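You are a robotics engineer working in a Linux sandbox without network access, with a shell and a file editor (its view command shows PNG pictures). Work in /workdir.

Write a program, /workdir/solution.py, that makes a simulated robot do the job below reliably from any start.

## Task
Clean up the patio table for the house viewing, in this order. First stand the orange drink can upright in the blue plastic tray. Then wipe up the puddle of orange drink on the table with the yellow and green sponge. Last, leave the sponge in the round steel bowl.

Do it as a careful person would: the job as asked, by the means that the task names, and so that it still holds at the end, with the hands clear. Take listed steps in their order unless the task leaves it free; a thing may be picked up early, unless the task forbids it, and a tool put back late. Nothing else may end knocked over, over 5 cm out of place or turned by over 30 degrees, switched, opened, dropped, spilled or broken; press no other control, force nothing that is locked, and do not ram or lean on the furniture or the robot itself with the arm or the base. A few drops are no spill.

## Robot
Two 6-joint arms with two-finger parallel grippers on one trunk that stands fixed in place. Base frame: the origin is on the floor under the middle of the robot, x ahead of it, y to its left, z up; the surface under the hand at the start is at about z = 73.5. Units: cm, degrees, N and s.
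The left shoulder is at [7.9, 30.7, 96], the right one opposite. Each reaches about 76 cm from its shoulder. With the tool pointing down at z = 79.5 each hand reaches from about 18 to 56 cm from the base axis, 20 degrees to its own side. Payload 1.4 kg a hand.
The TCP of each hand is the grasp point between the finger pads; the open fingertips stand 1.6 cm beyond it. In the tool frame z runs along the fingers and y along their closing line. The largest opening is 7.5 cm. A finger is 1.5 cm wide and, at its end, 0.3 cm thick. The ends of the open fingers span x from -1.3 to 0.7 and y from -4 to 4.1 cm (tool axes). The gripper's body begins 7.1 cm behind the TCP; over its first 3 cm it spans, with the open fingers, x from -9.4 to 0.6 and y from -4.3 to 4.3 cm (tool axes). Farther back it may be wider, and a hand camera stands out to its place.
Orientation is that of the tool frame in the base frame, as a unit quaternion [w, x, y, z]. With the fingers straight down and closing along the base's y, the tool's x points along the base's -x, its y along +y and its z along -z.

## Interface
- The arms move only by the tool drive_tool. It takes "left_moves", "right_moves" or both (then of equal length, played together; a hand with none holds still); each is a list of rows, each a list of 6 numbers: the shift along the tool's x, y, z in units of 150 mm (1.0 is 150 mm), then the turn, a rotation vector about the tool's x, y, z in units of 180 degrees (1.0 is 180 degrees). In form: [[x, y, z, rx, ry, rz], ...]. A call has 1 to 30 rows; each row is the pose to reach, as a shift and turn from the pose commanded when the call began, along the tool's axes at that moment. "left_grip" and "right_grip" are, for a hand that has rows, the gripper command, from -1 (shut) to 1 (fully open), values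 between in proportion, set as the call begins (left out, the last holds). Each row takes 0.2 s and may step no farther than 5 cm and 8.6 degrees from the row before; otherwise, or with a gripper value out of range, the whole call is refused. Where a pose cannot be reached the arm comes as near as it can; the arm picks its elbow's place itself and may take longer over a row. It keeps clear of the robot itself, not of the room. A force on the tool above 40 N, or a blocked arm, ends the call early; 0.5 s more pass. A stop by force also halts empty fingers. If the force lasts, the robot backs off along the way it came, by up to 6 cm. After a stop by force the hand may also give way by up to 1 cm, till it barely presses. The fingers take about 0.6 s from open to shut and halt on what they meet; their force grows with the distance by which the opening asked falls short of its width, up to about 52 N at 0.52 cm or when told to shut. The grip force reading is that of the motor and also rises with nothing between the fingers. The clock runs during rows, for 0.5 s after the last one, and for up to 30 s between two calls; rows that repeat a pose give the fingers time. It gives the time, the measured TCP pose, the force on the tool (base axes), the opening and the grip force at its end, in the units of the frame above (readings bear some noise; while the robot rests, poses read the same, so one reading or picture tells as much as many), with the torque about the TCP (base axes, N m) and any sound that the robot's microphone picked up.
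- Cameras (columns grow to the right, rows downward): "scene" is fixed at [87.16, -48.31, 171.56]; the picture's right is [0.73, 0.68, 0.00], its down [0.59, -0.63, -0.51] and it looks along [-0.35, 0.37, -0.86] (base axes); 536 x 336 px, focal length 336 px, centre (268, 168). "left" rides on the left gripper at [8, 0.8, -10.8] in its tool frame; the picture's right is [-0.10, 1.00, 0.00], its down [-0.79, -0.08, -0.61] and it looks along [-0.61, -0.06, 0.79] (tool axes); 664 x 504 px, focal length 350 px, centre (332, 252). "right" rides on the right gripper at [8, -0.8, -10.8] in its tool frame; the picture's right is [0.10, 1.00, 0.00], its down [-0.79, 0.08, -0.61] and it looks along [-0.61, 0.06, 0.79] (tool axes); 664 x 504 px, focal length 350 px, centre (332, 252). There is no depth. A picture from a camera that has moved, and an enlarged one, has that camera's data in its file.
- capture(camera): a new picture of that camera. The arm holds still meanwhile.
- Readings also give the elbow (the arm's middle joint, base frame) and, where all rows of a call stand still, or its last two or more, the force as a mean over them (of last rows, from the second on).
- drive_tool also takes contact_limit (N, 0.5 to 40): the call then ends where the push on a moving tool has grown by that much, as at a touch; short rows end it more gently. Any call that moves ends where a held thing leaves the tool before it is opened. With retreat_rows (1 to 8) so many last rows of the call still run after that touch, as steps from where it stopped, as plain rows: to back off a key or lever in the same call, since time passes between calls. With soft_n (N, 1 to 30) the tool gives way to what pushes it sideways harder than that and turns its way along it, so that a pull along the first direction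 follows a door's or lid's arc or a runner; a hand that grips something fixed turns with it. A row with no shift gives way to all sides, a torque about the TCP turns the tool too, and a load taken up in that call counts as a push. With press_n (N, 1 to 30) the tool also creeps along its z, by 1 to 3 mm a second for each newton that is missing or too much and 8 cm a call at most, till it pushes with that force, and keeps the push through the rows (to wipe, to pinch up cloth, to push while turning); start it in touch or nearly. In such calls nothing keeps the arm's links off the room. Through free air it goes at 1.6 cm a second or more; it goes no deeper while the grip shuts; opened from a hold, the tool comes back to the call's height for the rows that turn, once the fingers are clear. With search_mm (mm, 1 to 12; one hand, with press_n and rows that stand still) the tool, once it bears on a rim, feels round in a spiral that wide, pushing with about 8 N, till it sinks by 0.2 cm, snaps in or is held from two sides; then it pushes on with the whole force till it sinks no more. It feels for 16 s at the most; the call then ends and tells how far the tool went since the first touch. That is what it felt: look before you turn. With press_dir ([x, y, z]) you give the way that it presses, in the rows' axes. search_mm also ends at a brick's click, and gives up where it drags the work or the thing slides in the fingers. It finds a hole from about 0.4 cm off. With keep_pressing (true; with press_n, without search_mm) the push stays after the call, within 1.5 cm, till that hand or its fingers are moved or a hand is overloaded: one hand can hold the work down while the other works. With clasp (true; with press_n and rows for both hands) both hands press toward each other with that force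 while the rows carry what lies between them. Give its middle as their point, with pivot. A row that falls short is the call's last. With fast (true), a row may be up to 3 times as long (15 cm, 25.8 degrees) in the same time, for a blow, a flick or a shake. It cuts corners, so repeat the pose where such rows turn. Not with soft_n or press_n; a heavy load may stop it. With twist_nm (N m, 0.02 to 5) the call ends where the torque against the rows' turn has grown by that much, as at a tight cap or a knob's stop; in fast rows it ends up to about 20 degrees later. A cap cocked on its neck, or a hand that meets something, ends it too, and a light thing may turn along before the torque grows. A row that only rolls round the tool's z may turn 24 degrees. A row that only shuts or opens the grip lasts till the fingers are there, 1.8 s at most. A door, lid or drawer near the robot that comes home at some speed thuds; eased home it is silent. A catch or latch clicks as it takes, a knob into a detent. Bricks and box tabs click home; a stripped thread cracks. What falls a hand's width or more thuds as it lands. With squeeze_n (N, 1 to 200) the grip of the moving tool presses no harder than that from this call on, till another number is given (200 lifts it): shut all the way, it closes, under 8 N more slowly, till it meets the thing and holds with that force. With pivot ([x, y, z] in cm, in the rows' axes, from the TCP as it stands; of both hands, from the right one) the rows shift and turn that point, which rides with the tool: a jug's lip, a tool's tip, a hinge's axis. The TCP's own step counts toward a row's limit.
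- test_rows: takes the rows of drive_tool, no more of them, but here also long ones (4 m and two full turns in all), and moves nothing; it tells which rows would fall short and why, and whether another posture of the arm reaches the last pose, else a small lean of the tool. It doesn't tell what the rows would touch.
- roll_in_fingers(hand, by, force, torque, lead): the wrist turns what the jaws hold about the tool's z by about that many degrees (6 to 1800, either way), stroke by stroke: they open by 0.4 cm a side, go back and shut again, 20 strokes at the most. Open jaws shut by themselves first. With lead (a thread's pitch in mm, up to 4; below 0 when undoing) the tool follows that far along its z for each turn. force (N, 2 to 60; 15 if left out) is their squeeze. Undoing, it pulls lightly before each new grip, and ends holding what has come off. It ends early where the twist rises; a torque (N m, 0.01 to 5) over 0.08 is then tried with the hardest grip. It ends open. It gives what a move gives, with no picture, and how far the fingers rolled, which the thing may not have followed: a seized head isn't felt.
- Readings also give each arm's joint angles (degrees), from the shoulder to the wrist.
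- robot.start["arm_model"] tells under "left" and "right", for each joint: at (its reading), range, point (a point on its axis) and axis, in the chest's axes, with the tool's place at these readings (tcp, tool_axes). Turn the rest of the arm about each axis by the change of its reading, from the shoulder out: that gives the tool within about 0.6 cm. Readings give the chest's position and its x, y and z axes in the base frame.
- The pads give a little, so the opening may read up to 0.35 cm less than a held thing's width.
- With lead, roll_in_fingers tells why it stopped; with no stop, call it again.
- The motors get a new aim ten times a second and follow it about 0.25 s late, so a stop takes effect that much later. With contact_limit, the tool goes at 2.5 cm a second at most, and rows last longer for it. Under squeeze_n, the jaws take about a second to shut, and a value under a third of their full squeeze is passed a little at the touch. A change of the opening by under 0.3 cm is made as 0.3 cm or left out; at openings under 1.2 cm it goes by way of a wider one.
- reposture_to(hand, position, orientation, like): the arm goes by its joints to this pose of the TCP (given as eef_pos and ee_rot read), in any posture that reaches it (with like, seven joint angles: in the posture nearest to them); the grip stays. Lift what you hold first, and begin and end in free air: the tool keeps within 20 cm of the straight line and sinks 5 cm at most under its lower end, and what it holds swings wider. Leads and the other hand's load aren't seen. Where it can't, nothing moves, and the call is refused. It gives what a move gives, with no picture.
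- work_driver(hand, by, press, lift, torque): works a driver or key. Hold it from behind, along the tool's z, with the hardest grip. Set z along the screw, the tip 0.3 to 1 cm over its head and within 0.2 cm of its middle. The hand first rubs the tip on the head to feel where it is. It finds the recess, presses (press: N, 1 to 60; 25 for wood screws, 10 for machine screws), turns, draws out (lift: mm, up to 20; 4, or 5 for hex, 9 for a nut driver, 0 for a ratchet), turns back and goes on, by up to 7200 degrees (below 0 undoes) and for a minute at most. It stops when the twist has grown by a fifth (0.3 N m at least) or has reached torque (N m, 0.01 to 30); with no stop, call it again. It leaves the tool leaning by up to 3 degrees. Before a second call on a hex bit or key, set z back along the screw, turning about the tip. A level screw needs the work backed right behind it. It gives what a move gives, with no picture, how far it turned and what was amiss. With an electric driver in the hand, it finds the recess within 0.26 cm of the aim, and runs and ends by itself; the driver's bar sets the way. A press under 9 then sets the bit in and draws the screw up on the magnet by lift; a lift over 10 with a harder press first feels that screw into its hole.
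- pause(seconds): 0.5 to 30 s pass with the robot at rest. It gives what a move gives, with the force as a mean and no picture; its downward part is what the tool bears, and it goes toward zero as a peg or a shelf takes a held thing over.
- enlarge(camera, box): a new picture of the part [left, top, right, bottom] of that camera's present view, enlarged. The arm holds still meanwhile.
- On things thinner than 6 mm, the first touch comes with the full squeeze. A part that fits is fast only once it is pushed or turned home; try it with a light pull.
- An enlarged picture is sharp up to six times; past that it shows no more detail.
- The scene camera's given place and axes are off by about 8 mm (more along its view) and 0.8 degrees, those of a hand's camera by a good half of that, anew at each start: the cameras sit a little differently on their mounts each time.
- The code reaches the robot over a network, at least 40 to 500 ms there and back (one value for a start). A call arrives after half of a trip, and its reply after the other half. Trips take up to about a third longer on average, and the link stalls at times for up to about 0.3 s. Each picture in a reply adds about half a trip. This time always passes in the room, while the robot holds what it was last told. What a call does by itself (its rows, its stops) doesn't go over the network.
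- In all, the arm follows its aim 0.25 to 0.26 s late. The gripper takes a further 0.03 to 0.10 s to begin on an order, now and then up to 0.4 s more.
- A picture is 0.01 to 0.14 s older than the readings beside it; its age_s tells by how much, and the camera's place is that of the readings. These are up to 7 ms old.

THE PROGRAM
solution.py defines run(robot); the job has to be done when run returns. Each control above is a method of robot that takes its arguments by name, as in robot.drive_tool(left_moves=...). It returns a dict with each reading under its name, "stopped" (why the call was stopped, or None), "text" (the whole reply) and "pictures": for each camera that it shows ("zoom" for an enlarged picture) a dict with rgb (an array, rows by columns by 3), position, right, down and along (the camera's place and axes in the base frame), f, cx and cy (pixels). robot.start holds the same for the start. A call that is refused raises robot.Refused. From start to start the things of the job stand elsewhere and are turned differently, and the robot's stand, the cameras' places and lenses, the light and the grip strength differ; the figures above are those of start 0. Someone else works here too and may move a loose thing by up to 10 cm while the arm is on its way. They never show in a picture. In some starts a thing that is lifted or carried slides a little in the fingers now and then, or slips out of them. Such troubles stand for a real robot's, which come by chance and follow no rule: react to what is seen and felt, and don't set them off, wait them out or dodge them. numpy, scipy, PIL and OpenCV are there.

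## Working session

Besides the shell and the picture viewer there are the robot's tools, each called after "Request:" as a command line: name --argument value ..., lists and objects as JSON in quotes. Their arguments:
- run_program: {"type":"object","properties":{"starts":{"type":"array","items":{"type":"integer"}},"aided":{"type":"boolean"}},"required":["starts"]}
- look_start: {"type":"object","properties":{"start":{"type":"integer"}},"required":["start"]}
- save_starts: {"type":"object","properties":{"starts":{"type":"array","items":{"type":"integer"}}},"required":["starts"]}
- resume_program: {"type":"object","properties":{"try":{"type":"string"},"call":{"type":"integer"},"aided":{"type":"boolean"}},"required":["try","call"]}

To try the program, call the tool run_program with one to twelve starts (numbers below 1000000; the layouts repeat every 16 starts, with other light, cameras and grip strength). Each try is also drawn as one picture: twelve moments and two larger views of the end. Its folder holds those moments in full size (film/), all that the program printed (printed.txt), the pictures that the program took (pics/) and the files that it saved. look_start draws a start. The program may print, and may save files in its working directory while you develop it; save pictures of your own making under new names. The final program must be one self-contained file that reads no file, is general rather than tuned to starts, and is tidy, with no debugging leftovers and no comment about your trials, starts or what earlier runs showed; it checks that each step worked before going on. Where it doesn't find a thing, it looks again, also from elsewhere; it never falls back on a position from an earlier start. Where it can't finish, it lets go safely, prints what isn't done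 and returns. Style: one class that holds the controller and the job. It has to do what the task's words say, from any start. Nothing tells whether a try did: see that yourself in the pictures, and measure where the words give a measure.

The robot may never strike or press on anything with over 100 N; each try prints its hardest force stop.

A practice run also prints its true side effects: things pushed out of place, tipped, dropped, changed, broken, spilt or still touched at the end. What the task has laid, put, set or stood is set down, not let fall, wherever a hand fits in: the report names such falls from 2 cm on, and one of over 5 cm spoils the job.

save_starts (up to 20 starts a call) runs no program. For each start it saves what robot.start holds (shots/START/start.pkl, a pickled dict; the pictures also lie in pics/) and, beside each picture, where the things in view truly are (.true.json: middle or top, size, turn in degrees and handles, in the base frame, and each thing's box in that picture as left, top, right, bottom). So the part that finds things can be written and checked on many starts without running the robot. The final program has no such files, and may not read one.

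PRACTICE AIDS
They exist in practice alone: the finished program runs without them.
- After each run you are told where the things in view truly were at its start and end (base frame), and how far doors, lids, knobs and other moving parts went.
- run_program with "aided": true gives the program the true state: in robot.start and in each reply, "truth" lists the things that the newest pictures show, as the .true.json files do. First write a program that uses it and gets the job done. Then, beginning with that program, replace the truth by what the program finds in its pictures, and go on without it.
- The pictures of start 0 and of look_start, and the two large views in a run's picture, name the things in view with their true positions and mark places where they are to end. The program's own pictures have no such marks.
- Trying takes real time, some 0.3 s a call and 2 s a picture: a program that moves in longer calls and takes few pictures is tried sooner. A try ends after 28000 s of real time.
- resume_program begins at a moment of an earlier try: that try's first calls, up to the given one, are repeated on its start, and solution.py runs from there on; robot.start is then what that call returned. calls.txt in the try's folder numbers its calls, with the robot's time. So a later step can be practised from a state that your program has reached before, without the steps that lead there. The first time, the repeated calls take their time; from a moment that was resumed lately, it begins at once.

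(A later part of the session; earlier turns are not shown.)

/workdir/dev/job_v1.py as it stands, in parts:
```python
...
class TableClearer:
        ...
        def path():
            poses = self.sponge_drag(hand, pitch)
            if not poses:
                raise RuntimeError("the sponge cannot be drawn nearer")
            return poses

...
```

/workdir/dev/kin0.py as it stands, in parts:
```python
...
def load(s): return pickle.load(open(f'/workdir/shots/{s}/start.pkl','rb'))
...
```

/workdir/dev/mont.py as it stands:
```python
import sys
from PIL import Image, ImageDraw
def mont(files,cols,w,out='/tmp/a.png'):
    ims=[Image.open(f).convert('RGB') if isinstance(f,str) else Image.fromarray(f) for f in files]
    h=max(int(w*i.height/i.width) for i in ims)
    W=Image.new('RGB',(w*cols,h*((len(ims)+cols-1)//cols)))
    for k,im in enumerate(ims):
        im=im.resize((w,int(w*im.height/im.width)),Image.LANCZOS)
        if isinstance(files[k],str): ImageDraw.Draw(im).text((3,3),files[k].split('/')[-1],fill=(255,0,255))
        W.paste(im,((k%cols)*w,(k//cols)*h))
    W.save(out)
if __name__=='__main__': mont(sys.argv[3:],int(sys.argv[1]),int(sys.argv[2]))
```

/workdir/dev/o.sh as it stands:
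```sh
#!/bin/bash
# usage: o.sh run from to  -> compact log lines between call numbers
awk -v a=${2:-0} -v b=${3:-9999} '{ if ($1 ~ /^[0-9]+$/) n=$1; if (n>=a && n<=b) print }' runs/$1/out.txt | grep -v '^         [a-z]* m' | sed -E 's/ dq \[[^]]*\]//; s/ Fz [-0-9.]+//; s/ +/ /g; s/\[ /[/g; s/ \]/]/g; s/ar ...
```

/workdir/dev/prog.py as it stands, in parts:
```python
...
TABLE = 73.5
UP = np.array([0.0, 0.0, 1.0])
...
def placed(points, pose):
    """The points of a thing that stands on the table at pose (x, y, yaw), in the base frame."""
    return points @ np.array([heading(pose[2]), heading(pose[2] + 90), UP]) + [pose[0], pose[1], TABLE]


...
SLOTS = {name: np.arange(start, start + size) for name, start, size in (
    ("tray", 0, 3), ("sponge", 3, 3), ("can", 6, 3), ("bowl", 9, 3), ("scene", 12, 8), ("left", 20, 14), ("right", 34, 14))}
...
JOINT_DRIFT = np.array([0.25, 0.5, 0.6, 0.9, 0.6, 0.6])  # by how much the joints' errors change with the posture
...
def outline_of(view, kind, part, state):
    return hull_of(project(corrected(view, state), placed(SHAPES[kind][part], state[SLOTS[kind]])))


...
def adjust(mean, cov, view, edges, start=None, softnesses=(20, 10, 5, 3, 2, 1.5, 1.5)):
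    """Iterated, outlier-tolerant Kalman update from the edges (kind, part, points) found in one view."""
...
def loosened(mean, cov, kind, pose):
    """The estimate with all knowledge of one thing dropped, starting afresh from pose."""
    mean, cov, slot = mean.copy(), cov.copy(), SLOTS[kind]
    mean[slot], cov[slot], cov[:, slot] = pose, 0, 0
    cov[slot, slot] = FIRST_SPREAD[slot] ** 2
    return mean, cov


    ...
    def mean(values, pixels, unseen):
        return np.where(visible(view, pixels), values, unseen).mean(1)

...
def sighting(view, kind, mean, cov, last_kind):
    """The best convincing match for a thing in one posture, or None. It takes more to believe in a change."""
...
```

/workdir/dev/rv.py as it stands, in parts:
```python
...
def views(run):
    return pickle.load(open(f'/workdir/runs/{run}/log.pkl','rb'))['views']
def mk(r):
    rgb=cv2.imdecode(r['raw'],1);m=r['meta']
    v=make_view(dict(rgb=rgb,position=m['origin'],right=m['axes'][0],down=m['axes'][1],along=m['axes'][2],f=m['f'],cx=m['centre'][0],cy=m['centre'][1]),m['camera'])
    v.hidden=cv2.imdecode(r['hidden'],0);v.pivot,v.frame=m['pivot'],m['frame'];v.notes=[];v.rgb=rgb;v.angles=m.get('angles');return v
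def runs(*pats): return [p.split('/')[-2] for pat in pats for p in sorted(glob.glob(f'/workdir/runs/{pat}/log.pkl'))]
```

Request:
run_program --starts '[0,8,12,3]' --aided true

```text
start 0: the program ran to its end; ended at 497 s after 222 calls; force stops 0; side effects: sponge was laid on the spill, not wiped over it; picture: runs/031_start0/film.png
truly, at the start (base frame, cm): drink can middle [62.2, 8.8, 79.3], turned 50.0 degrees; blue plastic tray middle [80.5, -25.0, 76.2], turned -132.0 degrees; sponge middle [47.9, -29.6, 75.1]; dog bowl middle [35.6, -10.4, 76.2], turned -129.0 degrees
truly, at the end (base frame, cm): drink can middle [64.4, 1.0, 79.3], turned 35.0 degrees; blue plastic tray middle [80.5, -25.0, 76.2], turned -132.0 degrees; sponge middle [47.9, -29.6, 75.1]; dog bowl middle [35.6, -10.4, 76.2], turned -129.0 degrees; drink can ring pull middle [64.0, 1.5, 84.9], turned to -0.0 degrees (shut 0.0, open 100.0)
truly, parts that move: drink can ring pull turns from 0 (shut) to 100 (open) degrees: -0 at the start, -0 to -0 on the way, -0 at the end
64(2.5)) 6.24 30.3
SLIP (0, 70, np.float64(2.5)) z 87.8 tilt 0.0 rel [-1.9  0.6] g 0.0 ng left the tool; th
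SLIP (5.75, 70, np.float64(2.5)) z 87.1 tilt 0.0 rel [-1.  -1.1] g 5.7 ng left the tool; th

start 8: the program ran to its end; ended at 551 s after 293 calls; force stops 0; side effects: sponge was laid on the spill, not wiped over it; picture: runs/031_start8/film.png
truly, at the start (base frame, cm): drink can middle [49.5, 12.1, 79.3], turned -89.0 degrees; blue plastic tray middle [75.7, 8.2, 76.2], turned 143.0 degrees; sponge middle [68.0, -31.7, 75.1]; dog bowl middle [41.4, -26.8, 76.2], turned 177.0 degrees; drink can ring pull middle [50.1, 12.1, 84.9], turned to -0.0 degrees (shut 0.0, open 100.0)
truly, at the end (base frame, cm): drink can middle [51.3, 11.0, 79.3], turned -68.0 degrees; blue plastic tray middle [75.7, 8.2, 76.2], turned 143.0 degrees; sponge middle [68.0, -31.7, 75.1]; dog bowl middle [41.4, -26.8, 76.2], turned 177.0 degrees
truly, parts that move: drink can ring pull turns from 0 (shut) to 100 (open) degrees: -0 at the start, -0 to -0 on the way, -0 at the end
np.float64(6.0)) 6.5 34.7
HELD (5.75, 70, np.float64(6.0)) 6.5 34.6
SLIP (0, 70, np.float64(2.5)) z 86.0 tilt 0.0 rel [ 0.1 -0.5] g 0.0 ng left the tool; th
HELD (5.75, 70, np.float64(6.0)) 6.51 35.0

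start 12: the program ran to its end; ended at 481 s after 255 calls; force stops 0; side effects: cold can tipped; sponge was laid on the spill, not wiped over it; picture: runs/031_start12/film.png
truly, at the start (base frame, cm): drink can middle [51.1, 17.1, 79.3], turned -82.0 degrees; blue plastic tray middle [75.1, 15.1, 76.2], turned -10.0 degrees; sponge middle [53.5, -21.6, 75.1]; dog bowl middle [37.0, -26.0, 76.2], turned 180.0 degrees
truly, at the end (base frame, cm): drink can middle [55.3, 9.0, 76.8], turned -123.0 degrees; blue plastic tray middle [75.1, 15.1, 76.2], turned -10.0 degrees; sponge middle [53.5, -21.6, 75.1]; dog bowl middle [37.0, -26.0, 76.2], turned 180.0 degrees
truly, parts that move: drink can ring pull turns from 0 (shut) to 100 (open) degrees: -0 at the start, -0 to -0 on the way, -0 at the end
 (5.75, 70, np.float64(2.5)) 6.4 33.7
HELD (0, 70, np.float64(2.5)) 6.4 32.0
SLIP (0, 70, np.float64(2.5)) z 86.4 tilt 90.0 rel [3.7 0. ] g 0.0 ng left the tool; th
x the fallen can cannot be reached

start 3: the program ran to its end; ended at 649 s after 314 calls; force stops 0; side effects: sponge was laid on the spill, not wiped over it; picture: runs/031_start3/film.png
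truly, at the start (base frame, cm): drink can middle [51.2, 0.8, 79.3], turned 4.0 degrees; blue plastic tray middle [82.6, -24.2, 76.2], turned -40.0 degrees; sponge middle [55.6, -36.8, 75.1]; dog bowl middle [36.1, -11.7, 76.2], turned 54.0 degrees; drink can ring pull middle [51.2, 1.4, 84.9], turned to -0.0 degrees (shut 0.0, open 100.0)
truly, at the end (base frame, cm): drink can middle [52.7, 0.6, 79.3], turned -23.0 degrees; blue plastic tray middle [82.6, -24.2, 76.2], turned -40.0 degrees; sponge middle [55.6, -36.8, 75.1]; dog bowl middle [35.7, -15.5, 76.2], turned 45.0 degrees
truly, parts that move: drink can ring pull turns from 0 (shut) to 100 (open) degrees: -0 at the start, -0 to -0 on the way, -0 at the end
) 6.45 34.3
HELD (5.75, 70, np.float64(6.0)) 6.42 33.4
HELD (0, 70, np.float64(6.0)) 6.5 34.6
x the can has been moved
HELD (0, 70, np.float64(6.0)) 6.5 35.3
HELD (5.75, 70, np.float64(2.5)) 6.5 34.7
```

```bash
cd /workdir; for s in 0 8 12 3; do echo "== $s"; grep -E '^[a-zA-Z]' runs/031_start$s/out.txt | sed 's/np.float64//; s/ng left the tool; th//' | cut -c1-100; done;  W=170 dev/o.sh 031_start12 235 255 | grep -vE 'WET|PUD|rest at' | cut -c1-250
```

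```text
== 0
HELD (0, 70, (2.5)) 6.54 31.4
x the can has been moved
HELD (0, 70, (6.0)) 6.48 31.1
x the can has been moved
SLIP (0, 70, (6.0)) z 86.3 tilt 0.0 rel [-1.9 -0.5] g 0.0 
x the can has been moved
x the can has been moved
x the can has been moved
x the can is not where it was
x the can is not where it was
HELD (0, 70, (2.5)) 6.24 30.3
SLIP (0, 70, (2.5)) z 87.8 tilt 0.0 rel [-1.9  0.6] g 0.0 
SLIP (5.75, 70, (2.5)) z 87.1 tilt 0.0 rel [-1.  -1.1] g 5.7 
== 8
x the can is not where it was
HELD (5.75, 70, (6.0)) 6.52 33.2
x the can has been moved
HELD (5.75, 70, (2.5)) 6.52 34.7
HELD (0, 70, (2.5)) 6.5 35.1
HELD (5.75, 70, (6.0)) 6.51 33.4
SLIP (5.75, 70, (6.0)) z 90.3 tilt 0.0 rel [-0.3 -0.1] g 5.73 
HELD (0, 70, (6.0)) 6.51 35.8
HELD (5.75, 70, (6.0)) 6.51 35.5
HELD (0, 70, (6.0)) 6.5 34.7
HELD (5.75, 70, (6.0)) 6.5 34.6
SLIP (0, 70, (2.5)) z 86.0 tilt 0.0 rel [ 0.1 -0.5] g 0.0 
HELD (5.75, 70, (6.0)) 6.51 35.0
== 12
HELD (0, 70, (6.0)) 6.32 32.0
HELD (5.75, 70, (2.5)) 6.35 31.9
x the can has been moved
HELD (5.75, 70, (6.0)) 6.45 33.0
HELD (0, 70, (6.0)) 6.37 33.4
HELD (5.75, 70, (2.5)) 6.32 30.3
HELD (0, 70, (2.5)) 6.37 31.8
HELD (5.75, 70, (2.5)) 6.4 33.7
HELD (0, 70, (2.5)) 6.4 32.0
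SLIP (0, 70, (2.5)) z 86.4 tilt 90.0 rel [3.7 0. ] g 0.0 
x the fallen can cannot be reached
== 3
HELD (0, 70, (6.0)) 6.55 34.1
SLIP (5.75, 70, (6.0)) z 85.7 tilt 0.0 rel [-0.8 -0.3] g 5.88 
HELD (0, 70, (2.5)) 6.5 34.9
HELD (5.75, 70, (6.0)) 6.42 34.3
SLIP (5.75, 70, (6.0)) z 87.5 tilt 0.0 rel [-3.   0.5] g 5.67 
HELD (0, 70, (6.0)) 6.45 34.1
HELD (5.75, 70, (2.5)) 6.45 34.3
HELD (0, 70, (2.5)) 6.45 34.3
HELD (5.75, 70, (6.0)) 6.42 33.4
HELD (0, 70, (6.0)) 6.5 34.6
x the can has been moved
HELD (0, 70, (6.0)) 6.5 35.3
HELD (5.75, 70, (2.5)) 6.5 34.7
236 LOOK scene 0.4s bowl:[36.7 -25.7 33.9]e[-0.3 0.3] sponge:[53.1 -21.4 123.8]e[-0.4 0.2] tray:[74.5 15. 169.6]e[-0.6 -0.1] cam [0.2 -0. 0.1 -0.6 0. 1.4 0.8 1.4]
SLIP (0, 70, np.float64(2.5)) z 86.4 tilt 90.0 rel [3.7 0.] g 0.0 ng left the tool; th
237 t439 l _slip/recover/let_go at [51.5 9. 86.4] err [-0. -0. 0.] g 0.0 31.3
238 t440 l recover/let_go/set_fingers at [51.5 9. 86.4] err [-0. -0. 0.] g 7.51 0.0
239 t443 l _slip/recover/slide at [45.2 11.9 89.8] err [-0.1 0.1 -0.3] g 7.51 0.1
242 LOOK scene 0.4s bowl:[36.7 -25.7 34.2]e[-0.3 0.3] sponge:[53.1 -21.5 123.8]e[-0.4 0.1] tray:[74.5 15. 169.5]e[-0.6 -0.1] cam [0.2 -0. 0. -0.6 -0. 1.4 0.8 1.3]
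244 LOOK left 1.6s bowl:[36.7 -25.8 30.5]e[-0.3 0.2] fallen can:[55.1 9. 326.9]e[-0.2 -0.] sponge:[53.1 -21.3 123.9]e[-0.4 0.3] tray:[74.5 14.9 169.8]e[-0.6 -0.2] cam [0.
246 LOOK right 1.9s bowl:[36.8 -25.7 18.5]e[-0.2 0.3] fallen can:[55. 8.6 326.6]e[-0.3 -0.4] sponge:[53. -21.3 123.9]e[-0.5 0.3] tray:[74.5 14.9 169.9]e[-0.6 -0.2] cam [-
247 t463 l pick_fallen_can/approach/inspect/travel at [49.6 10.9 90.5] err [0.2 -0.1 0.] g 7.51 0.1
248 LOOK left 1.3s fallen can:[55. 8.8 327.]e[-0.3 -0.2] sponge:[53. -21.3 124.3]e[-0.5 0.3] tray:[74.6 14.8 169.9]e[-0.5 -0.3] cam [0.1 0.5 -0. -0. 0. -0.6 1.6 -1.4 0.2 
x the fallen can cannot be reached
251 LOOK scene 0.4s bowl:[36.7 -25.7 22.5]e[-0.3 0.3] sponge:[53.1 -21.4 124.4]e[-0.4 0.2] tray:[74.5 14.9 170.]e[-0.6 -0.2] cam [0.2 -0. 0. -0.6 -0. 1.4 0.9 1.3]
253 LOOK left 1.6s bowl:[36.8 -25.8 22.]e[-0.2 0.2] fallen can:[55. 8.8 326.9]e[-0.3 -0.2] sponge:[53.1 -21.3 124.4]e[-0.4 0.3] tray:[74.5 14.8 169.9]e[-0.6 -0.3] cam [0.
255 LOOK right 2.0s bowl:[36.8 -25.8 16.1]e[-0.2 0.2] fallen can:[55.1 8.9 326.8]e[-0.2 -0.1] sponge:[52.9 -21.3 124.2]e[-0.6 0.3] tray:[74.4 14.9 169.8]e[-0.7 -0.2] cam 
```

```bash
cd /workdir; grep -nE '^x ' runs/031_start0/out.txt | head -3; grep -vE 'WET|PUD|/rest at' runs/031_start0/out.txt | awk '/^x /{for(i=NR-5;i<NR;i++)print a[i]; print} {a[NR]=$0}' | sed -E 's/ dq \[[^]]*\]//; s/ Fz [-0-9.]+//; s/ +/ /g; s/\[ /[/g; s/ \]/]/g; s/ cam \[.*//; s/(bowl|tray|sponge):[^ ]* [^ ]* [^ ]* [^ ]*//g' | cut -c1-230
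```

```text
55:x the can has been moved
104:x the can has been moved
155:x the can has been moved
 36 LOOK left 1.0s can:[61.6 8.6 -33.5]e[0.2 0.6] 
 tray m0.82 a0.98 st0.8 sh0.65 mv0 sc1.21 [81.7 -25.3 47.7] | can m0.86 a0.88 st3.0 sh1.01 mv0 sc1.19 [61.6 8.6 -33.6]
 37 t82 l cycle/seize_can/close_in/travel at [55.4 11. 87.4] err [-0.1 0.1 -0.1] g 7.5 0.1
 38 LOOK left 0.6s can:[66. 6.1 -33.5]e[4.6 -1.9]
 can m0.77 a0.94 st0.9 sh0.94 mv1 sc0.99 [66. 6.1 -32.5] | dense 0.49 0 [63.1 7.5 76.8] -20 sc0 | fallen_can m0.48 a0.91 st0.1 sh1.01 mv1 sc0.64 [73.9 1.5 74.7]
x the can has been moved
 72 LOOK left 0.6s can:[61.8 8.3 -11.8]e[0.2 0.6] 
 tray m0.84 a1.00 st0.3 sh0.69 mv0 sc1.24 [80.6 -24. 47.2] | can m0.90 a0.86 st0.2 sh1.02 mv0 sc1.25 [61.9 8.3 -12.]
 73 t162 l cycle/seize_can/close_in/travel at [55.5 10.7 87.2] err [-0.2 0. -0.3] g 7.47 0.0
 74 LOOK left 0.8s can:[66.4 5.9 15.6]e[4.8 -1.8]
 can m0.78 a0.98 st0.3 sh0.95 mv1 sc1.01 [66.4 5.9 1.] | dense 0.65 0 [60.1 8. 78.5] -19 sc0 | fallen_can m0.53 a0.71 st0.4 sh0.51 mv1 sc0.61 [65.9 11.2 339.4]
x the can has been moved
109 LOOK left 0.6s can:[61.7 8.2 -42.]e[0.5 0.5] 
 tray m0.78 a1.00 st0.0 sh0.62 mv0 sc1.18 [81.4 -24.5 227.5] | can m0.90 a0.81 st0.1 sh1.02 mv0 sc1.22 [61.6 8.2 -42.2]
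110 t245 l cycle/seize_can/close_in/travel at [55.3 10.7 87.3] err [-0.2 0. -0.2] g 7.5 0.0
111 LOOK left 0.7s can:[65.8 5.6 -45.6]e[4.6 -2.1]
 can m0.79 a0.91 st0.7 sh0.90 mv1 sc1.00 [65.6 5.9 -49.2] | dense 0.45 0 [60.8 8.2 76.4] -30 sc0 | fallen_can m0.40 a0.73 st0.0 sh0.69 mv1 sc0.49 [67.1 6.5 0.5]
x the can has been moved
121 LOOK left 0.5s can:[61.5 8.2 158.8]e[0.3 0.5] 
 tray m0.76 a0.98 st0.1 sh0.61 mv0 sc1.15 [81.8 -25.1 47.6] | can m0.87 a0.90 st0.4 sh1.02 mv0 sc1.23 [61.2 8.2 159.9]
122 t277 l cycle/seize_can/close_in/travel at [55.2 10.6 87.2] err [-0.3 -0. -0.3] g 7.5 0.0
123 LOOK left 0.9s can:[65.2 5.8 156.5]e[4. -1.9]
 can m0.75 a0.98 st0.7 sh0.93 mv1 sc0.99 [65.1 5.9 154.3] | dense 0.57 0 [61. 7. 77.5] 166 sc0 | fallen_can m0.37 a0.86 st0.4 sh1.02 mv1 sc0.51 [72.3 3.3 88.]
x the can has been moved
133 LOOK left 0.5s can:[61.6 8.2 217.7]e[0.4 0.5] 
 tray m0.79 a1.00 st0.1 sh0.60 mv0 sc1.19 [81.2 -24.7 47.6] | can m0.91 a0.85 st0.3 sh1.02 mv0 sc1.25 [61.3 8.2 207.]
134 t309 l cycle/seize_can/close_in/travel at [55.2 10.7 87.2] err [-0.3 0.1 -0.4] g 7.5 0.0
135 LOOK left 0.7s can:[64.9 5.9 228.6]e[3.7 -1.8]
 can m0.66 a0.79 st0.7 sh0.74 mv0 sc0.97 [60.1 7.4 211.] | dense 0.50 0 [60.2 6.5 77.1] 210 sc0 | fallen_can m0.42 a0.88 st1.5 sh0.99 mv1 sc0.56 [63.1 3.4 53.6]
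x the can has been moved
 REL can before [-0.67, 0.07, 6.97] after [-3.19, -0.68, 7.22] radial 0.0
 can m0.79 a0.92 st4.9 sh0.98 mv0 sc1.11 [61.7 7.5 178.2] | dense 0.49 0 [61.9 8.3 76.8] 170 sc0 | fallen_can m0.37 a0.84 st1.1 sh0.83 mv1 sc0.50 [66.4 7.7 -4.2]
148 t342 l cycle/seize_can/close_in/travel at [56.4 10.3 83.6] err [0.2 -0.1 0.3] g 7.5 0.1
149 LOOK left 1.1s
 can m0.66 a0.87 st1.5 sh0.96 mv1 sc0.84 [58.6 8.9 168.4] | dense 0.75 0 [61. 7.9 78.5] 170 sc0 | fallen_can m0.57 a0.89 st6.2 sh1.01 mv1 sc0.66 [58.3 6.3 74.2]
x the can is not where it was
 REL can before [-1.26, 0.11, 6.85] after [-3.16, -0.61, 7.48] radial 0.0
 can m0.77 a0.98 st2.7 sh0.95 mv0 sc1.14 [62.2 7.2 185.8] | dense 0.68 0 [63.2 8.2 78.] 183 sc0 | fallen_can m0.34 a0.89 st2.4 sh0.60 mv1 sc0.47 [60.3 9. 177.9]
162 t376 l cycle/seize_can/close_in/travel at [56. 10.5 83.5] err [0.2 -0.1 0.2] g 7.5 0.0
163 LOOK left 1.0s
 can m0.63 a0.93 st17.9 sh1.01 mv0 sc0.83 [60.2 8.4 184.7] | dense 0.69 0 [60.9 9.4 76.2] 182 sc0 | fallen_can m0.44 a0.83 st1.4 sh1.01 mv1 sc0.56 [60.5 5.7 73.6]
x the can is not where it was
```

```bash
cd /workdir; python dev/mont.py 2 664 runs/031_start0/v038_left.jpg runs/031_start0/v135_left.jpg runs/031_start0/v149_left.jpg runs/031_start0/v163_left.jpg; cat dev/rv.py; cat dev/rep.py
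```

```text
import sys,pickle,glob,time;sys.path.insert(0,'/workdir/dev')
from prog import *
import prog
np.set_printoptions(precision=1,suppress=True,linewidth=200)
def views(run):
    return pickle.load(open(f'/workdir/runs/{run}/log.pkl','rb'))['views']
def mk(r):
    rgb=cv2.imdecode(r['raw'],1);m=r['meta']
    v=make_view(dict(rgb=rgb,position=m['origin'],right=m['axes'][0],down=m['axes'][1],along=m['axes'][2],f=m['f'],cx=m['centre'][0],cy=m['centre'][1]),m['camera'])
    v.hidden=cv2.imdecode(r['hidden'],0);v.pivot,v.frame=m['pivot'],m['frame'];v.notes=[];v.rgb=rgb;v.angles=m.get('angles');return v
def runs(*pats): return [p.split('/')[-2] for pat in pats for p in sorted(glob.glob(f'/workdir/runs/{pat}/log.pkl'))]
# replay logged views through the present filter: rep.py [-v] patterns
from rv import *
from multiprocessing import Pool
from kin0 import load
Z={'can':79.3,'tray':76.2,'bowl':76.2,'sponge':75.1}
START=load(0)
class R(TableClearer):
    def view(s,camera,around=None):
        v=mk(s.rec)
        if camera in HANDS: s.drift(v)
        return v
def one(run,cb=None):
    j=R(SimpleNamespace(start=START));rows=[];prev=None
    for r in views(run):
        j.rec=r;T=r['truth'];cam=r['meta']['camera']
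        for k in POSTURES:
            sl=SLOTS[k]
            if k not in r['before'][2]: j.known.pop(k,None)
            elif prev is not None and np.linalg.norm((r['before'][0]-prev)[sl][:2])>1:
                j.state,j.cov=loosened(j.state,j.cov,k,r['before'][0][sl]);j.cov[sl,sl]=[2,2,100];j.known[k]=k
        prev=r['after'][0];held=[k for k in POSTURES if k not in r['after'][1] and r['n']>12]
        was=set(j.known);before=j.state.copy(),j.cov.copy();t=time.process_time()
        v=j.look(cam,[k for k in POSTURES if k not in held]);dt=time.process_time()-t
        for k in POSTURES:
            if k not in T or k in held: continue
            normal=T[k][4]<5 and -.4<T[k][3]-Z[k]<.5;s=j.state.copy();s[SLOTS[k]]=T[k][:3]
            o=outline_of(v,k,0,s);P=placed(4*UP,T[k]);cv=corrected(v,s);d=np.linalg.norm(cv.origin-P)
            shown=(stencil(v,o)>v.hidden).sum()/(area(o)+1)*((P-cv.origin)@cv.axes[2]>3)*in_range(cv,P)
            notes=[n for n in v.notes if n.split()[0].endswith(k)];best=max(notes,key=lambda n:float(n.split('sc')[1].split()[0]),default='')
            rows.append(dict(run=run,n=r['n'],cam=cam,k=k,found=k in v.found,shown=shown,d=d,err=(j.place(k)-T[k][:3])[:2],normal=normal,note=best,known=k in was,dt=dt,odd=j.known.get(k,k)!=k))
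        if cb: cb(j,r,v,before)
    return rows
if __name__=='__main__':
    cv2.setNumThreads(1);pats=[a for a in sys.argv[1:] if a[0]!='-']
    with Pool(2) as p: rows=sum(p.map(one,runs(*pats),1),[])
    pickle.dump(rows,open('/tmp/rows.pkl','wb'))
    for k in POSTURES:
        for name,f in (('scene',lambda r:r['cam']=='scene'),('far',lambda r:r['cam']!='scene' and r['d']>24),('near',lambda r:r['cam']!='scene' and r['d']<=24)):
            a=[r for r in rows if r['k']==k and f(r) and r['normal'] and r['shown']>.6];g=[r for r in a if r['found']]
            if g:
                e=np.array([r['err'] for r in g]);st=[float(r['note'].split('st')[1].split()[0]) for r in g];sc=[float(r['note'].split('sc')[1].split()[0]) for r in g]
                print(f'{k:6s} {name:5s} {len(g)}/{len(a)} err mean',e.mean(0).round(2).tolist(),'p50,90,100',np.percentile(np.hypot(*e.T),[50,90,100]),'strain',np.percentile(st,[50,90,100]),'score',np.percentile(sc,[5,50]).round(2).tolist())
    print('odd',sum(r['found'] and r['odd'] for r in rows if not r['normal']),'of',sum(r['shown']>.6 for r in rows if not r['normal']))
    print('time',np.percentile([r['dt'] for r in rows],[50,100]))
    bad=[r for r in rows if (r['found'] and (np.hypot(*r['err'])>3.6 and r['n']>8 or r['odd']==r['normal'])) or (not r['found'] and r['normal'] and r['shown']>.6 and r['d']<36)]
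    for r in bad[:(60 if '-v' in sys.argv else 14)]: print('FALSE' if r['found'] else 'miss',r['run'],r['n'],r['cam'],r['k'],f"d{r['d']:.0f} sh{r['shown']:.1f}",r['err'],r['note'])
    print(len(bad),'bad')
```

View /tmp/a.png

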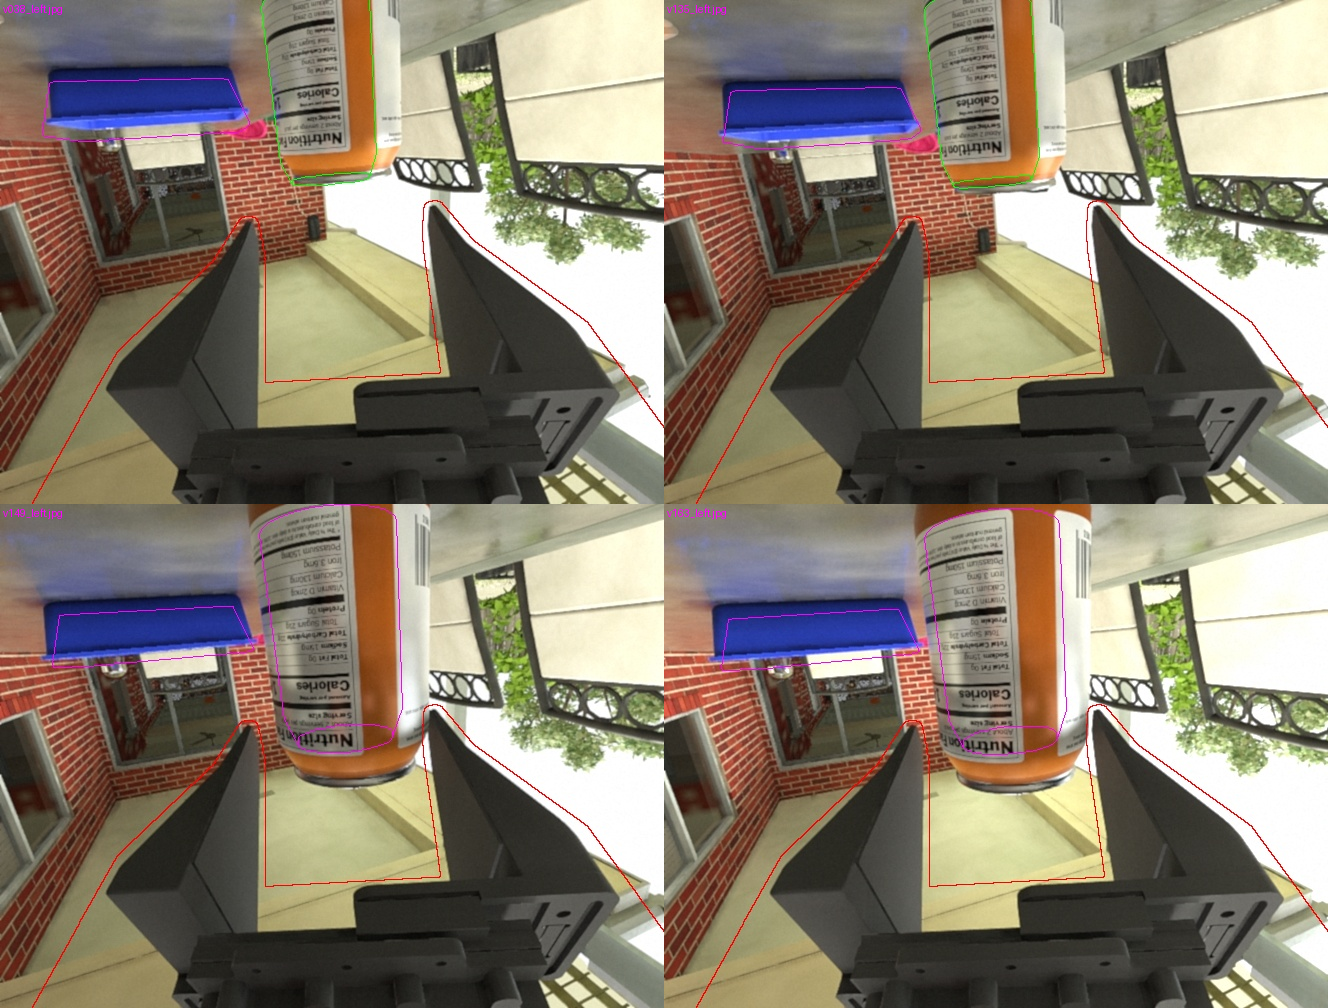

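```bash
cd /workdir/dev; cat > nv.py <<'EOF'
# near views of the standing can, refitted from their logged prior: nv.py [-v] patterns
from rv import *
from multiprocessing import Pool
import os
def collect(pats):
    out=[]
    for run in runs(*pats):
        for r in views(run):
            if 'before' not in r or r['meta']['camera']=='scene' or 'can' not in r['truth'] or r['before'][2].get('can')!='can' or 'angles' not in r['meta']: continue
            T=r['truth']['can']
            if T[4]>5 or abs(T[3]-79.4)>.4 or len(r['before'][0])!=48: continue
            m=r['meta'];d=placed(6*UP,T)-m['origin']
            if np.linalg.norm(d)<24 and d@m['axes'][2]>.6*np.linalg.norm(d): out.append((run,r))
    return out
def one(a):
    run,r=a;v=mk(r);s,c,known=r['before'];c=c.copy();sl=SLOTS['can'];T=r['truth']['can']
    prev=r.get('prev');cs=SLOTS[v.camera][8:];c[cs,cs]+=JOINT_DRIFT**2*.6;c[sl,sl]+=np.array([.1,.1,.3])**2
    t=time.process_time();m=sighting(v,'can',s,c,'can');dt=time.process_time()-t
    pre=np.linalg.norm(s[sl][:2]-T[:2]);pitch=np.degrees(np.arccos(-v.frame[2,2]));st=None
    if m:
        s2,c2=loosened(s,c,'can',m.state[sl]) if m.moved else (s,c);st=adjust(s2,c2,v,m.edges,m.state,(4,2,1.5))[0]
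    return dict(run=run,n=r['n'],pre=pre,pitch=pitch,err=None if st is None else np.linalg.norm(st[sl][:2]-T[:2]),moved=m and m.moved,score=m and m.score,notes=v.notes,dt=dt,st=st,z=v.origin[2]-TABLE)
if __name__=='__main__':
    cv2.setNumThreads(1);pats=[a for a in sys.argv[1:] if a[0]!='-']
    if pats or not os.path.exists('/tmp/nv.pkl'): pickle.dump(collect(pats),open('/tmp/nv.pkl','wb'))
    A=pickle.load(open('/tmp/nv.pkl','rb'))
    with Pool(2) as p: R=p.map(one,A,4)
    pickle.dump(R,open('/tmp/nvr.pkl','wb'))
    for name,f in (('p<52',lambda r:r['pitch']<52),('p>52',lambda r:r['pitch']>=52)):
        a=[r for r in R if f(r)];g=[r for r in a if r['err'] is not None]
        print(name,len(g),'/',len(a),'err',np.percentile([r['err'] for r in g],[50,90,100]),'score',np.percentile([r['score'] for r in g],[2,10,50]).round(2).tolist(),'false moved',sum(r['moved'] and r['pre']<1.8 for r in g),'truly moved',sum(r['pre']>2.5 for r in a),'dt',np.mean([r['dt'] for r in a]).round(2))
    for r in R:
        if r['err'] is None or r['err']>2 or r['moved'] and r['pre']<1.8:
            print(r['run'],r['n'],f"p{r['pitch']:.0f} z{r['z']:.0f} pre{r['pre']:.1f}",r['err'] and round(r['err'],1),*([n[4:] for n in r['notes']] if '-v' in sys.argv else [r['score'] and round(r['score'],2)]))
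EOF
OMP_NUM_THREADS=1 timeout 570 python nv.py '02*' '03*'
```

```text
p<52 84 / 100 err [0.6 1.4 1.6] score [1.03, 1.11, 1.26] false moved 0 truly moved 9 dt 0.31
p>52 176 / 180 err [0.8 1.5 7.7] score [0.94, 0.98, 1.15] false moved 12 truly moved 7 dt 0.31
021_start81 12 p34 z22 pre0.8 None None
021_start91 12 p37 z23 pre0.8 None None
021_start95 12 p34 z23 pre0.4 None None
021_start95 24 p34 z23 pre1.4 None None
022_start103 19 p42 z16 pre4.3 None None
022_start104 19 p72 z8 pre4.4 None None
022_start111 11 p35 z23 pre0.8 None None
023_start17 11 p35 z23 pre0.7 None None
023_start17 15 p61 z11 pre5.4 3.1 0.96
023_start17 25 p33 z24 pre1.1 None None
023_start27 15 p53 z13 pre1.0 None None
023_start27 25 p36 z23 pre1.2 None None
024_start103 77 p48 z22 pre0.5 None None
024_start122 27 p70 z12 pre1.0 2.4 0.98
024_start122 41 p65 z14 pre1.0 2.3 1.04
024_start122 43 p66 z14 pre2.7 2.2 1.03
026_start1 11 p34 z23 pre1.0 None None
028_start1 11 p34 z23 pre1.0 None None
028_start11 11 p37 z22 pre0.5 None None
028_start15 11 p35 z22 pre0.5 None None
029_start128 16 p70 z10 pre6.6 None None
029_start133 70 p40 z23 pre0.4 None None
030_start11 11 p37 z23 pre0.4 None None
031_start0 14 p71 z10 pre0.4 5.2 0.95
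031_start0 38 p71 z10 pre0.6 4.9 0.99
031_start0 111 p70 z10 pre0.7 5.1 0.98
031_start0 123 p70 z10 pre0.6 4.2 0.97
031_start0 135 p69 z10 pre0.6 3.9 0.99
031_start0 149 p71 z6 pre0.9 3.2 0.91
031_start0 175 p69 z10 pre0.7 2.3 1.0
031_start12 71 p69 z10 pre8.1 7.7 0.91
031_start8 15 p72 z9 pre10.2 None None
031_start8 28 p72 z10 pre0.7 3.5 1.11
031_start8 54 p72 z10 pre1.0 3.9 1.08
031_start8 248 p72 z10 pre1.1 4.9 1.06
```

```bash
cd /workdir/dev; cat > nvs.py <<'EOF'
from nv import *
A=pickle.load(open('/tmp/nv.pkl','rb'));R=pickle.load(open('/tmp/nvr.pkl','rb'));ims=[]
for a in sys.argv[1:]:
    i=next(i for i,r in enumerate(R) if r['run'].replace('start','')+'/'+str(r['n'])==a);r=A[i][1];v=mk(r);im=v.rgb.copy()
    for st,col in ((r['before'][0],(255,0,255)),(R[i]['st'],(0,255,0))):
        if st is not None:
            for p in (0,1): cv2.polylines(im,[outline_of(v,'can',p,st).astype(np.int32)],True,col,1)
    im=np.ascontiguousarray(im[:340,150:520,::-1]);cv2.putText(im,a,(3,330),0,.5,(0,255,255),1);ims.append(im);print(a,*[n[4:] for n in R[i]['notes']],sep=' | ')
ims+=[0*ims[0]]*(-len(ims)%4);cv2.imwrite('/tmp/a.png',np.vstack([np.hstack(ims[i:i+4]) for i in range(0,len(ims),4)]))
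EOF
python nvs.py 024_122/27 024_122/41 031_8/28 031_8/248 023_27/15 031_12/71 029_128/16 031_0/38 031_0/149 023_17/15 022_104/19 031_8/15
```

```text
024_122/27 | m0.79 a0.88 st0.8 sh0.83 mv1 sc0.98 [52.3 -2.  -0.1] | m0.72 a0.92 st0.0 sh1.01 mv1 sc0.94 [57.6  0.3 -9.9] | m0.75 a0.92 st0.1 sh0.98 mv1 sc0.96 [57.   0.1  7. ] | m0.76 a0.88 st0.7 sh0.82 mv1 sc0.96 [52.4 -1.9  3.9]
024_122/41 | m0.82 a0.93 st0.1 sh0.86 mv1 sc1.04 [ 52.5  -1.9 -30.4] | m0.77 a0.91 st0.1 sh0.87 mv1 sc0.98 [52.6 -1.8 -2. ] | m0.70 a0.85 st0.7 sh1.02 mv1 sc0.88 [ 57.3   0.3 -50.7] | m0.52 a0.84 st0.0 sh1.02 mv1 sc0.71 [60.2  1.7 11.4] | m0.54 a0.95 st0.2 sh0.69 mv0 sc0.91 [ 50.1  -4.  -14.8]
031_8/28 | m0.55 a0.97 st0.3 sh0.63 mv0 sc0.93 [43.   5.3 20.8] | m0.68 a0.89 st0.2 sh0.68 mv0 sc1.04 [42.7  5.5 -0.3] | m0.90 a0.93 st1.9 sh0.97 mv1 sc1.11 [45.8  2.2 18.1] | m0.89 a0.85 st2.0 sh0.96 mv1 sc1.06 [45.9  2.3 12.5]
031_8/248 | m0.55 a0.94 st0.5 sh0.61 mv0 sc0.92 [ 50.3  12.1 -24.8] | m0.67 a0.92 st0.0 sh0.66 mv0 sc1.04 [ 49.9  12.3 -24.9] | m0.83 a0.88 st1.4 sh1.00 mv1 sc1.01 [54.8  8.7 -3.2] | m0.67 a0.89 st0.0 sh0.66 mv0 sc1.03 [ 50.   12.3 -24.3] | m0.86 a0.92 st1.6 sh1.01 mv1 sc1.06 [ 54.9   8.7 -34.5]
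023_27/15 | m0.51 a0.72 st3.5 sh0.94 mv0 sc0.77 [ 52.9   2.5 -38.6] | m0.58 a0.61 st1.1 sh0.85 mv0 sc0.81 [ 53.1   3.1 -23.2] | m0.72 a0.93 st8.3 sh1.02 mv1 sc0.86 [ 62.1  -5.1 -44.2] | m0.60 a0.58 st1.4 sh0.82 mv0 sc0.81 [52.6  3.3 -1.8] | m0.67 a0.84 st3.0 sh0.93 mv1 sc0.83 [ 57.6   0.8 -18.9] | m0.69 a0.93 st8.6 sh1.02 mv1 sc0.83 [62.9 -5.6 -2.3]
031_12/71 | m0.34 a0.79 st5.4 sh0.52 mv1 sc0.46 [45.4 20.8  9.6] | m0.77 a0.77 st1.3 sh0.89 mv1 sc0.91 [48.1  5.5 11.6] | m0.54 a0.67 st0.7 sh0.76 mv1 sc0.65 [47.1  8.  16.4] | m0.59 a0.93 st1.5 sh1.01 mv1 sc0.80 [50.5  3.6  0.5]
029_128/16 | m0.55 a0.81 st1.1 sh0.62 mv1 sc0.71 [ 59.6  10.8 -23.2] | m0.64 a0.88 st1.5 sh0.69 mv1 sc0.82 [59.9 12.1 -3.6] | m0.56 a0.87 st1.4 sh0.97 mv1 sc0.74 [ 64.9  16.3 -12.1] | m0.70 a0.83 st0.5 sh0.51 mv1 sc0.88 [ 57.6  10.3 -13.7] | m0.44 a0.75 st0.2 sh1.02 mv1 sc0.59 [ 68.2  19.1 -13. ]
031_0/38 | m0.63 a0.87 st0.1 sh0.61 mv0 sc0.97 [ 60.5   7.9 -35.6] | m0.67 a0.91 st0.9 sh1.01 mv1 sc0.88 [ 69.8   5.1 -52.6] | m0.78 a0.93 st1.7 sh0.94 mv1 sc0.99 [ 66.1   6.1 -31.8] | m0.69 a0.92 st1.9 sh1.01 mv1 sc0.89 [ 73.6   4.  -23.3]
031_0/149 | m0.50 a0.80 st3.3 sh1.01 mv1 sc0.64 [ 59.2   9.6 178.2] | m0.62 a0.82 st2.3 sh1.00 mv1 sc0.77 [ 58.9   9.7 146.3] | m0.68 a0.76 st3.7 sh1.01 mv1 sc0.79 [ 59.6   8.6 191. ] | m0.67 a0.78 st3.7 sh1.01 mv1 sc0.80 [ 59.7   8.6 167.2] | m0.70 a0.92 st0.9 sh0.96 mv1 sc0.91 [ 58.3   8.9 161. ] | m0.41 a0.85 st3.1 sh0.53 mv1 sc0.57 [ 56.   11.7 171.6] | m0.57 a0.85 st0.4 sh0.82 mv1 sc0.76 [ 60.5  13.3 193.6]
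023_17/15 | m0.33 a0.67 st1.1 sh0.78 mv1 sc0.44 [ 58.9   7.8 -22.7] | m0.72 a0.97 st0.1 sh0.71 mv1 sc0.96 [ 60.9   9.7 -41.6] | m0.59 a0.78 st0.1 sh1.02 mv1 sc0.76 [ 68.7   6.7 -49.8] | m0.70 a0.82 st0.5 sh0.77 mv1 sc0.88 [ 60.6   9.7 -31.9] | m0.63 a0.80 st0.2 sh0.79 mv1 sc0.80 [ 63.    9.5 -35. ]
022_104/19 | m0.31 a0.64 st1.8 sh0.75 mv0 sc0.55 [ 50.6  14.5 -14.1] | m0.25 a0.91 st9.0 sh1.00 mv1 sc0.38 [56.6 14.8  5.8] | m0.48 a0.62 st2.0 sh0.82 mv1 sc0.56 [62.2 18.2  4.5] | m0.55 a0.76 st5.1 sh1.00 mv1 sc0.65 [58.2 18.4 10.9] | m0.42 a0.77 st1.1 sh0.76 mv1 sc0.57 [ 52.6  16.3 -24.1]
031_8/15 | m0.34 a0.70 st3.4 sh0.68 mv1 sc0.43 [ 45.1  12.3 -26.7] | m0.59 a0.69 st1.3 sh0.71 mv1 sc0.71 [43.   5.6 -9.8] | m0.51 a0.78 st1.0 sh0.87 mv1 sc0.67 [ 44.9   3.4 -28.6] | m0.44 a0.79 st0.7 sh1.01 mv1 sc0.60 [ 47.2  -1.4 -11. ] | m0.50 a0.59 st4.0 sh1.01 mv1 sc0.54 [ 47.3  -4.  -18.4]
```

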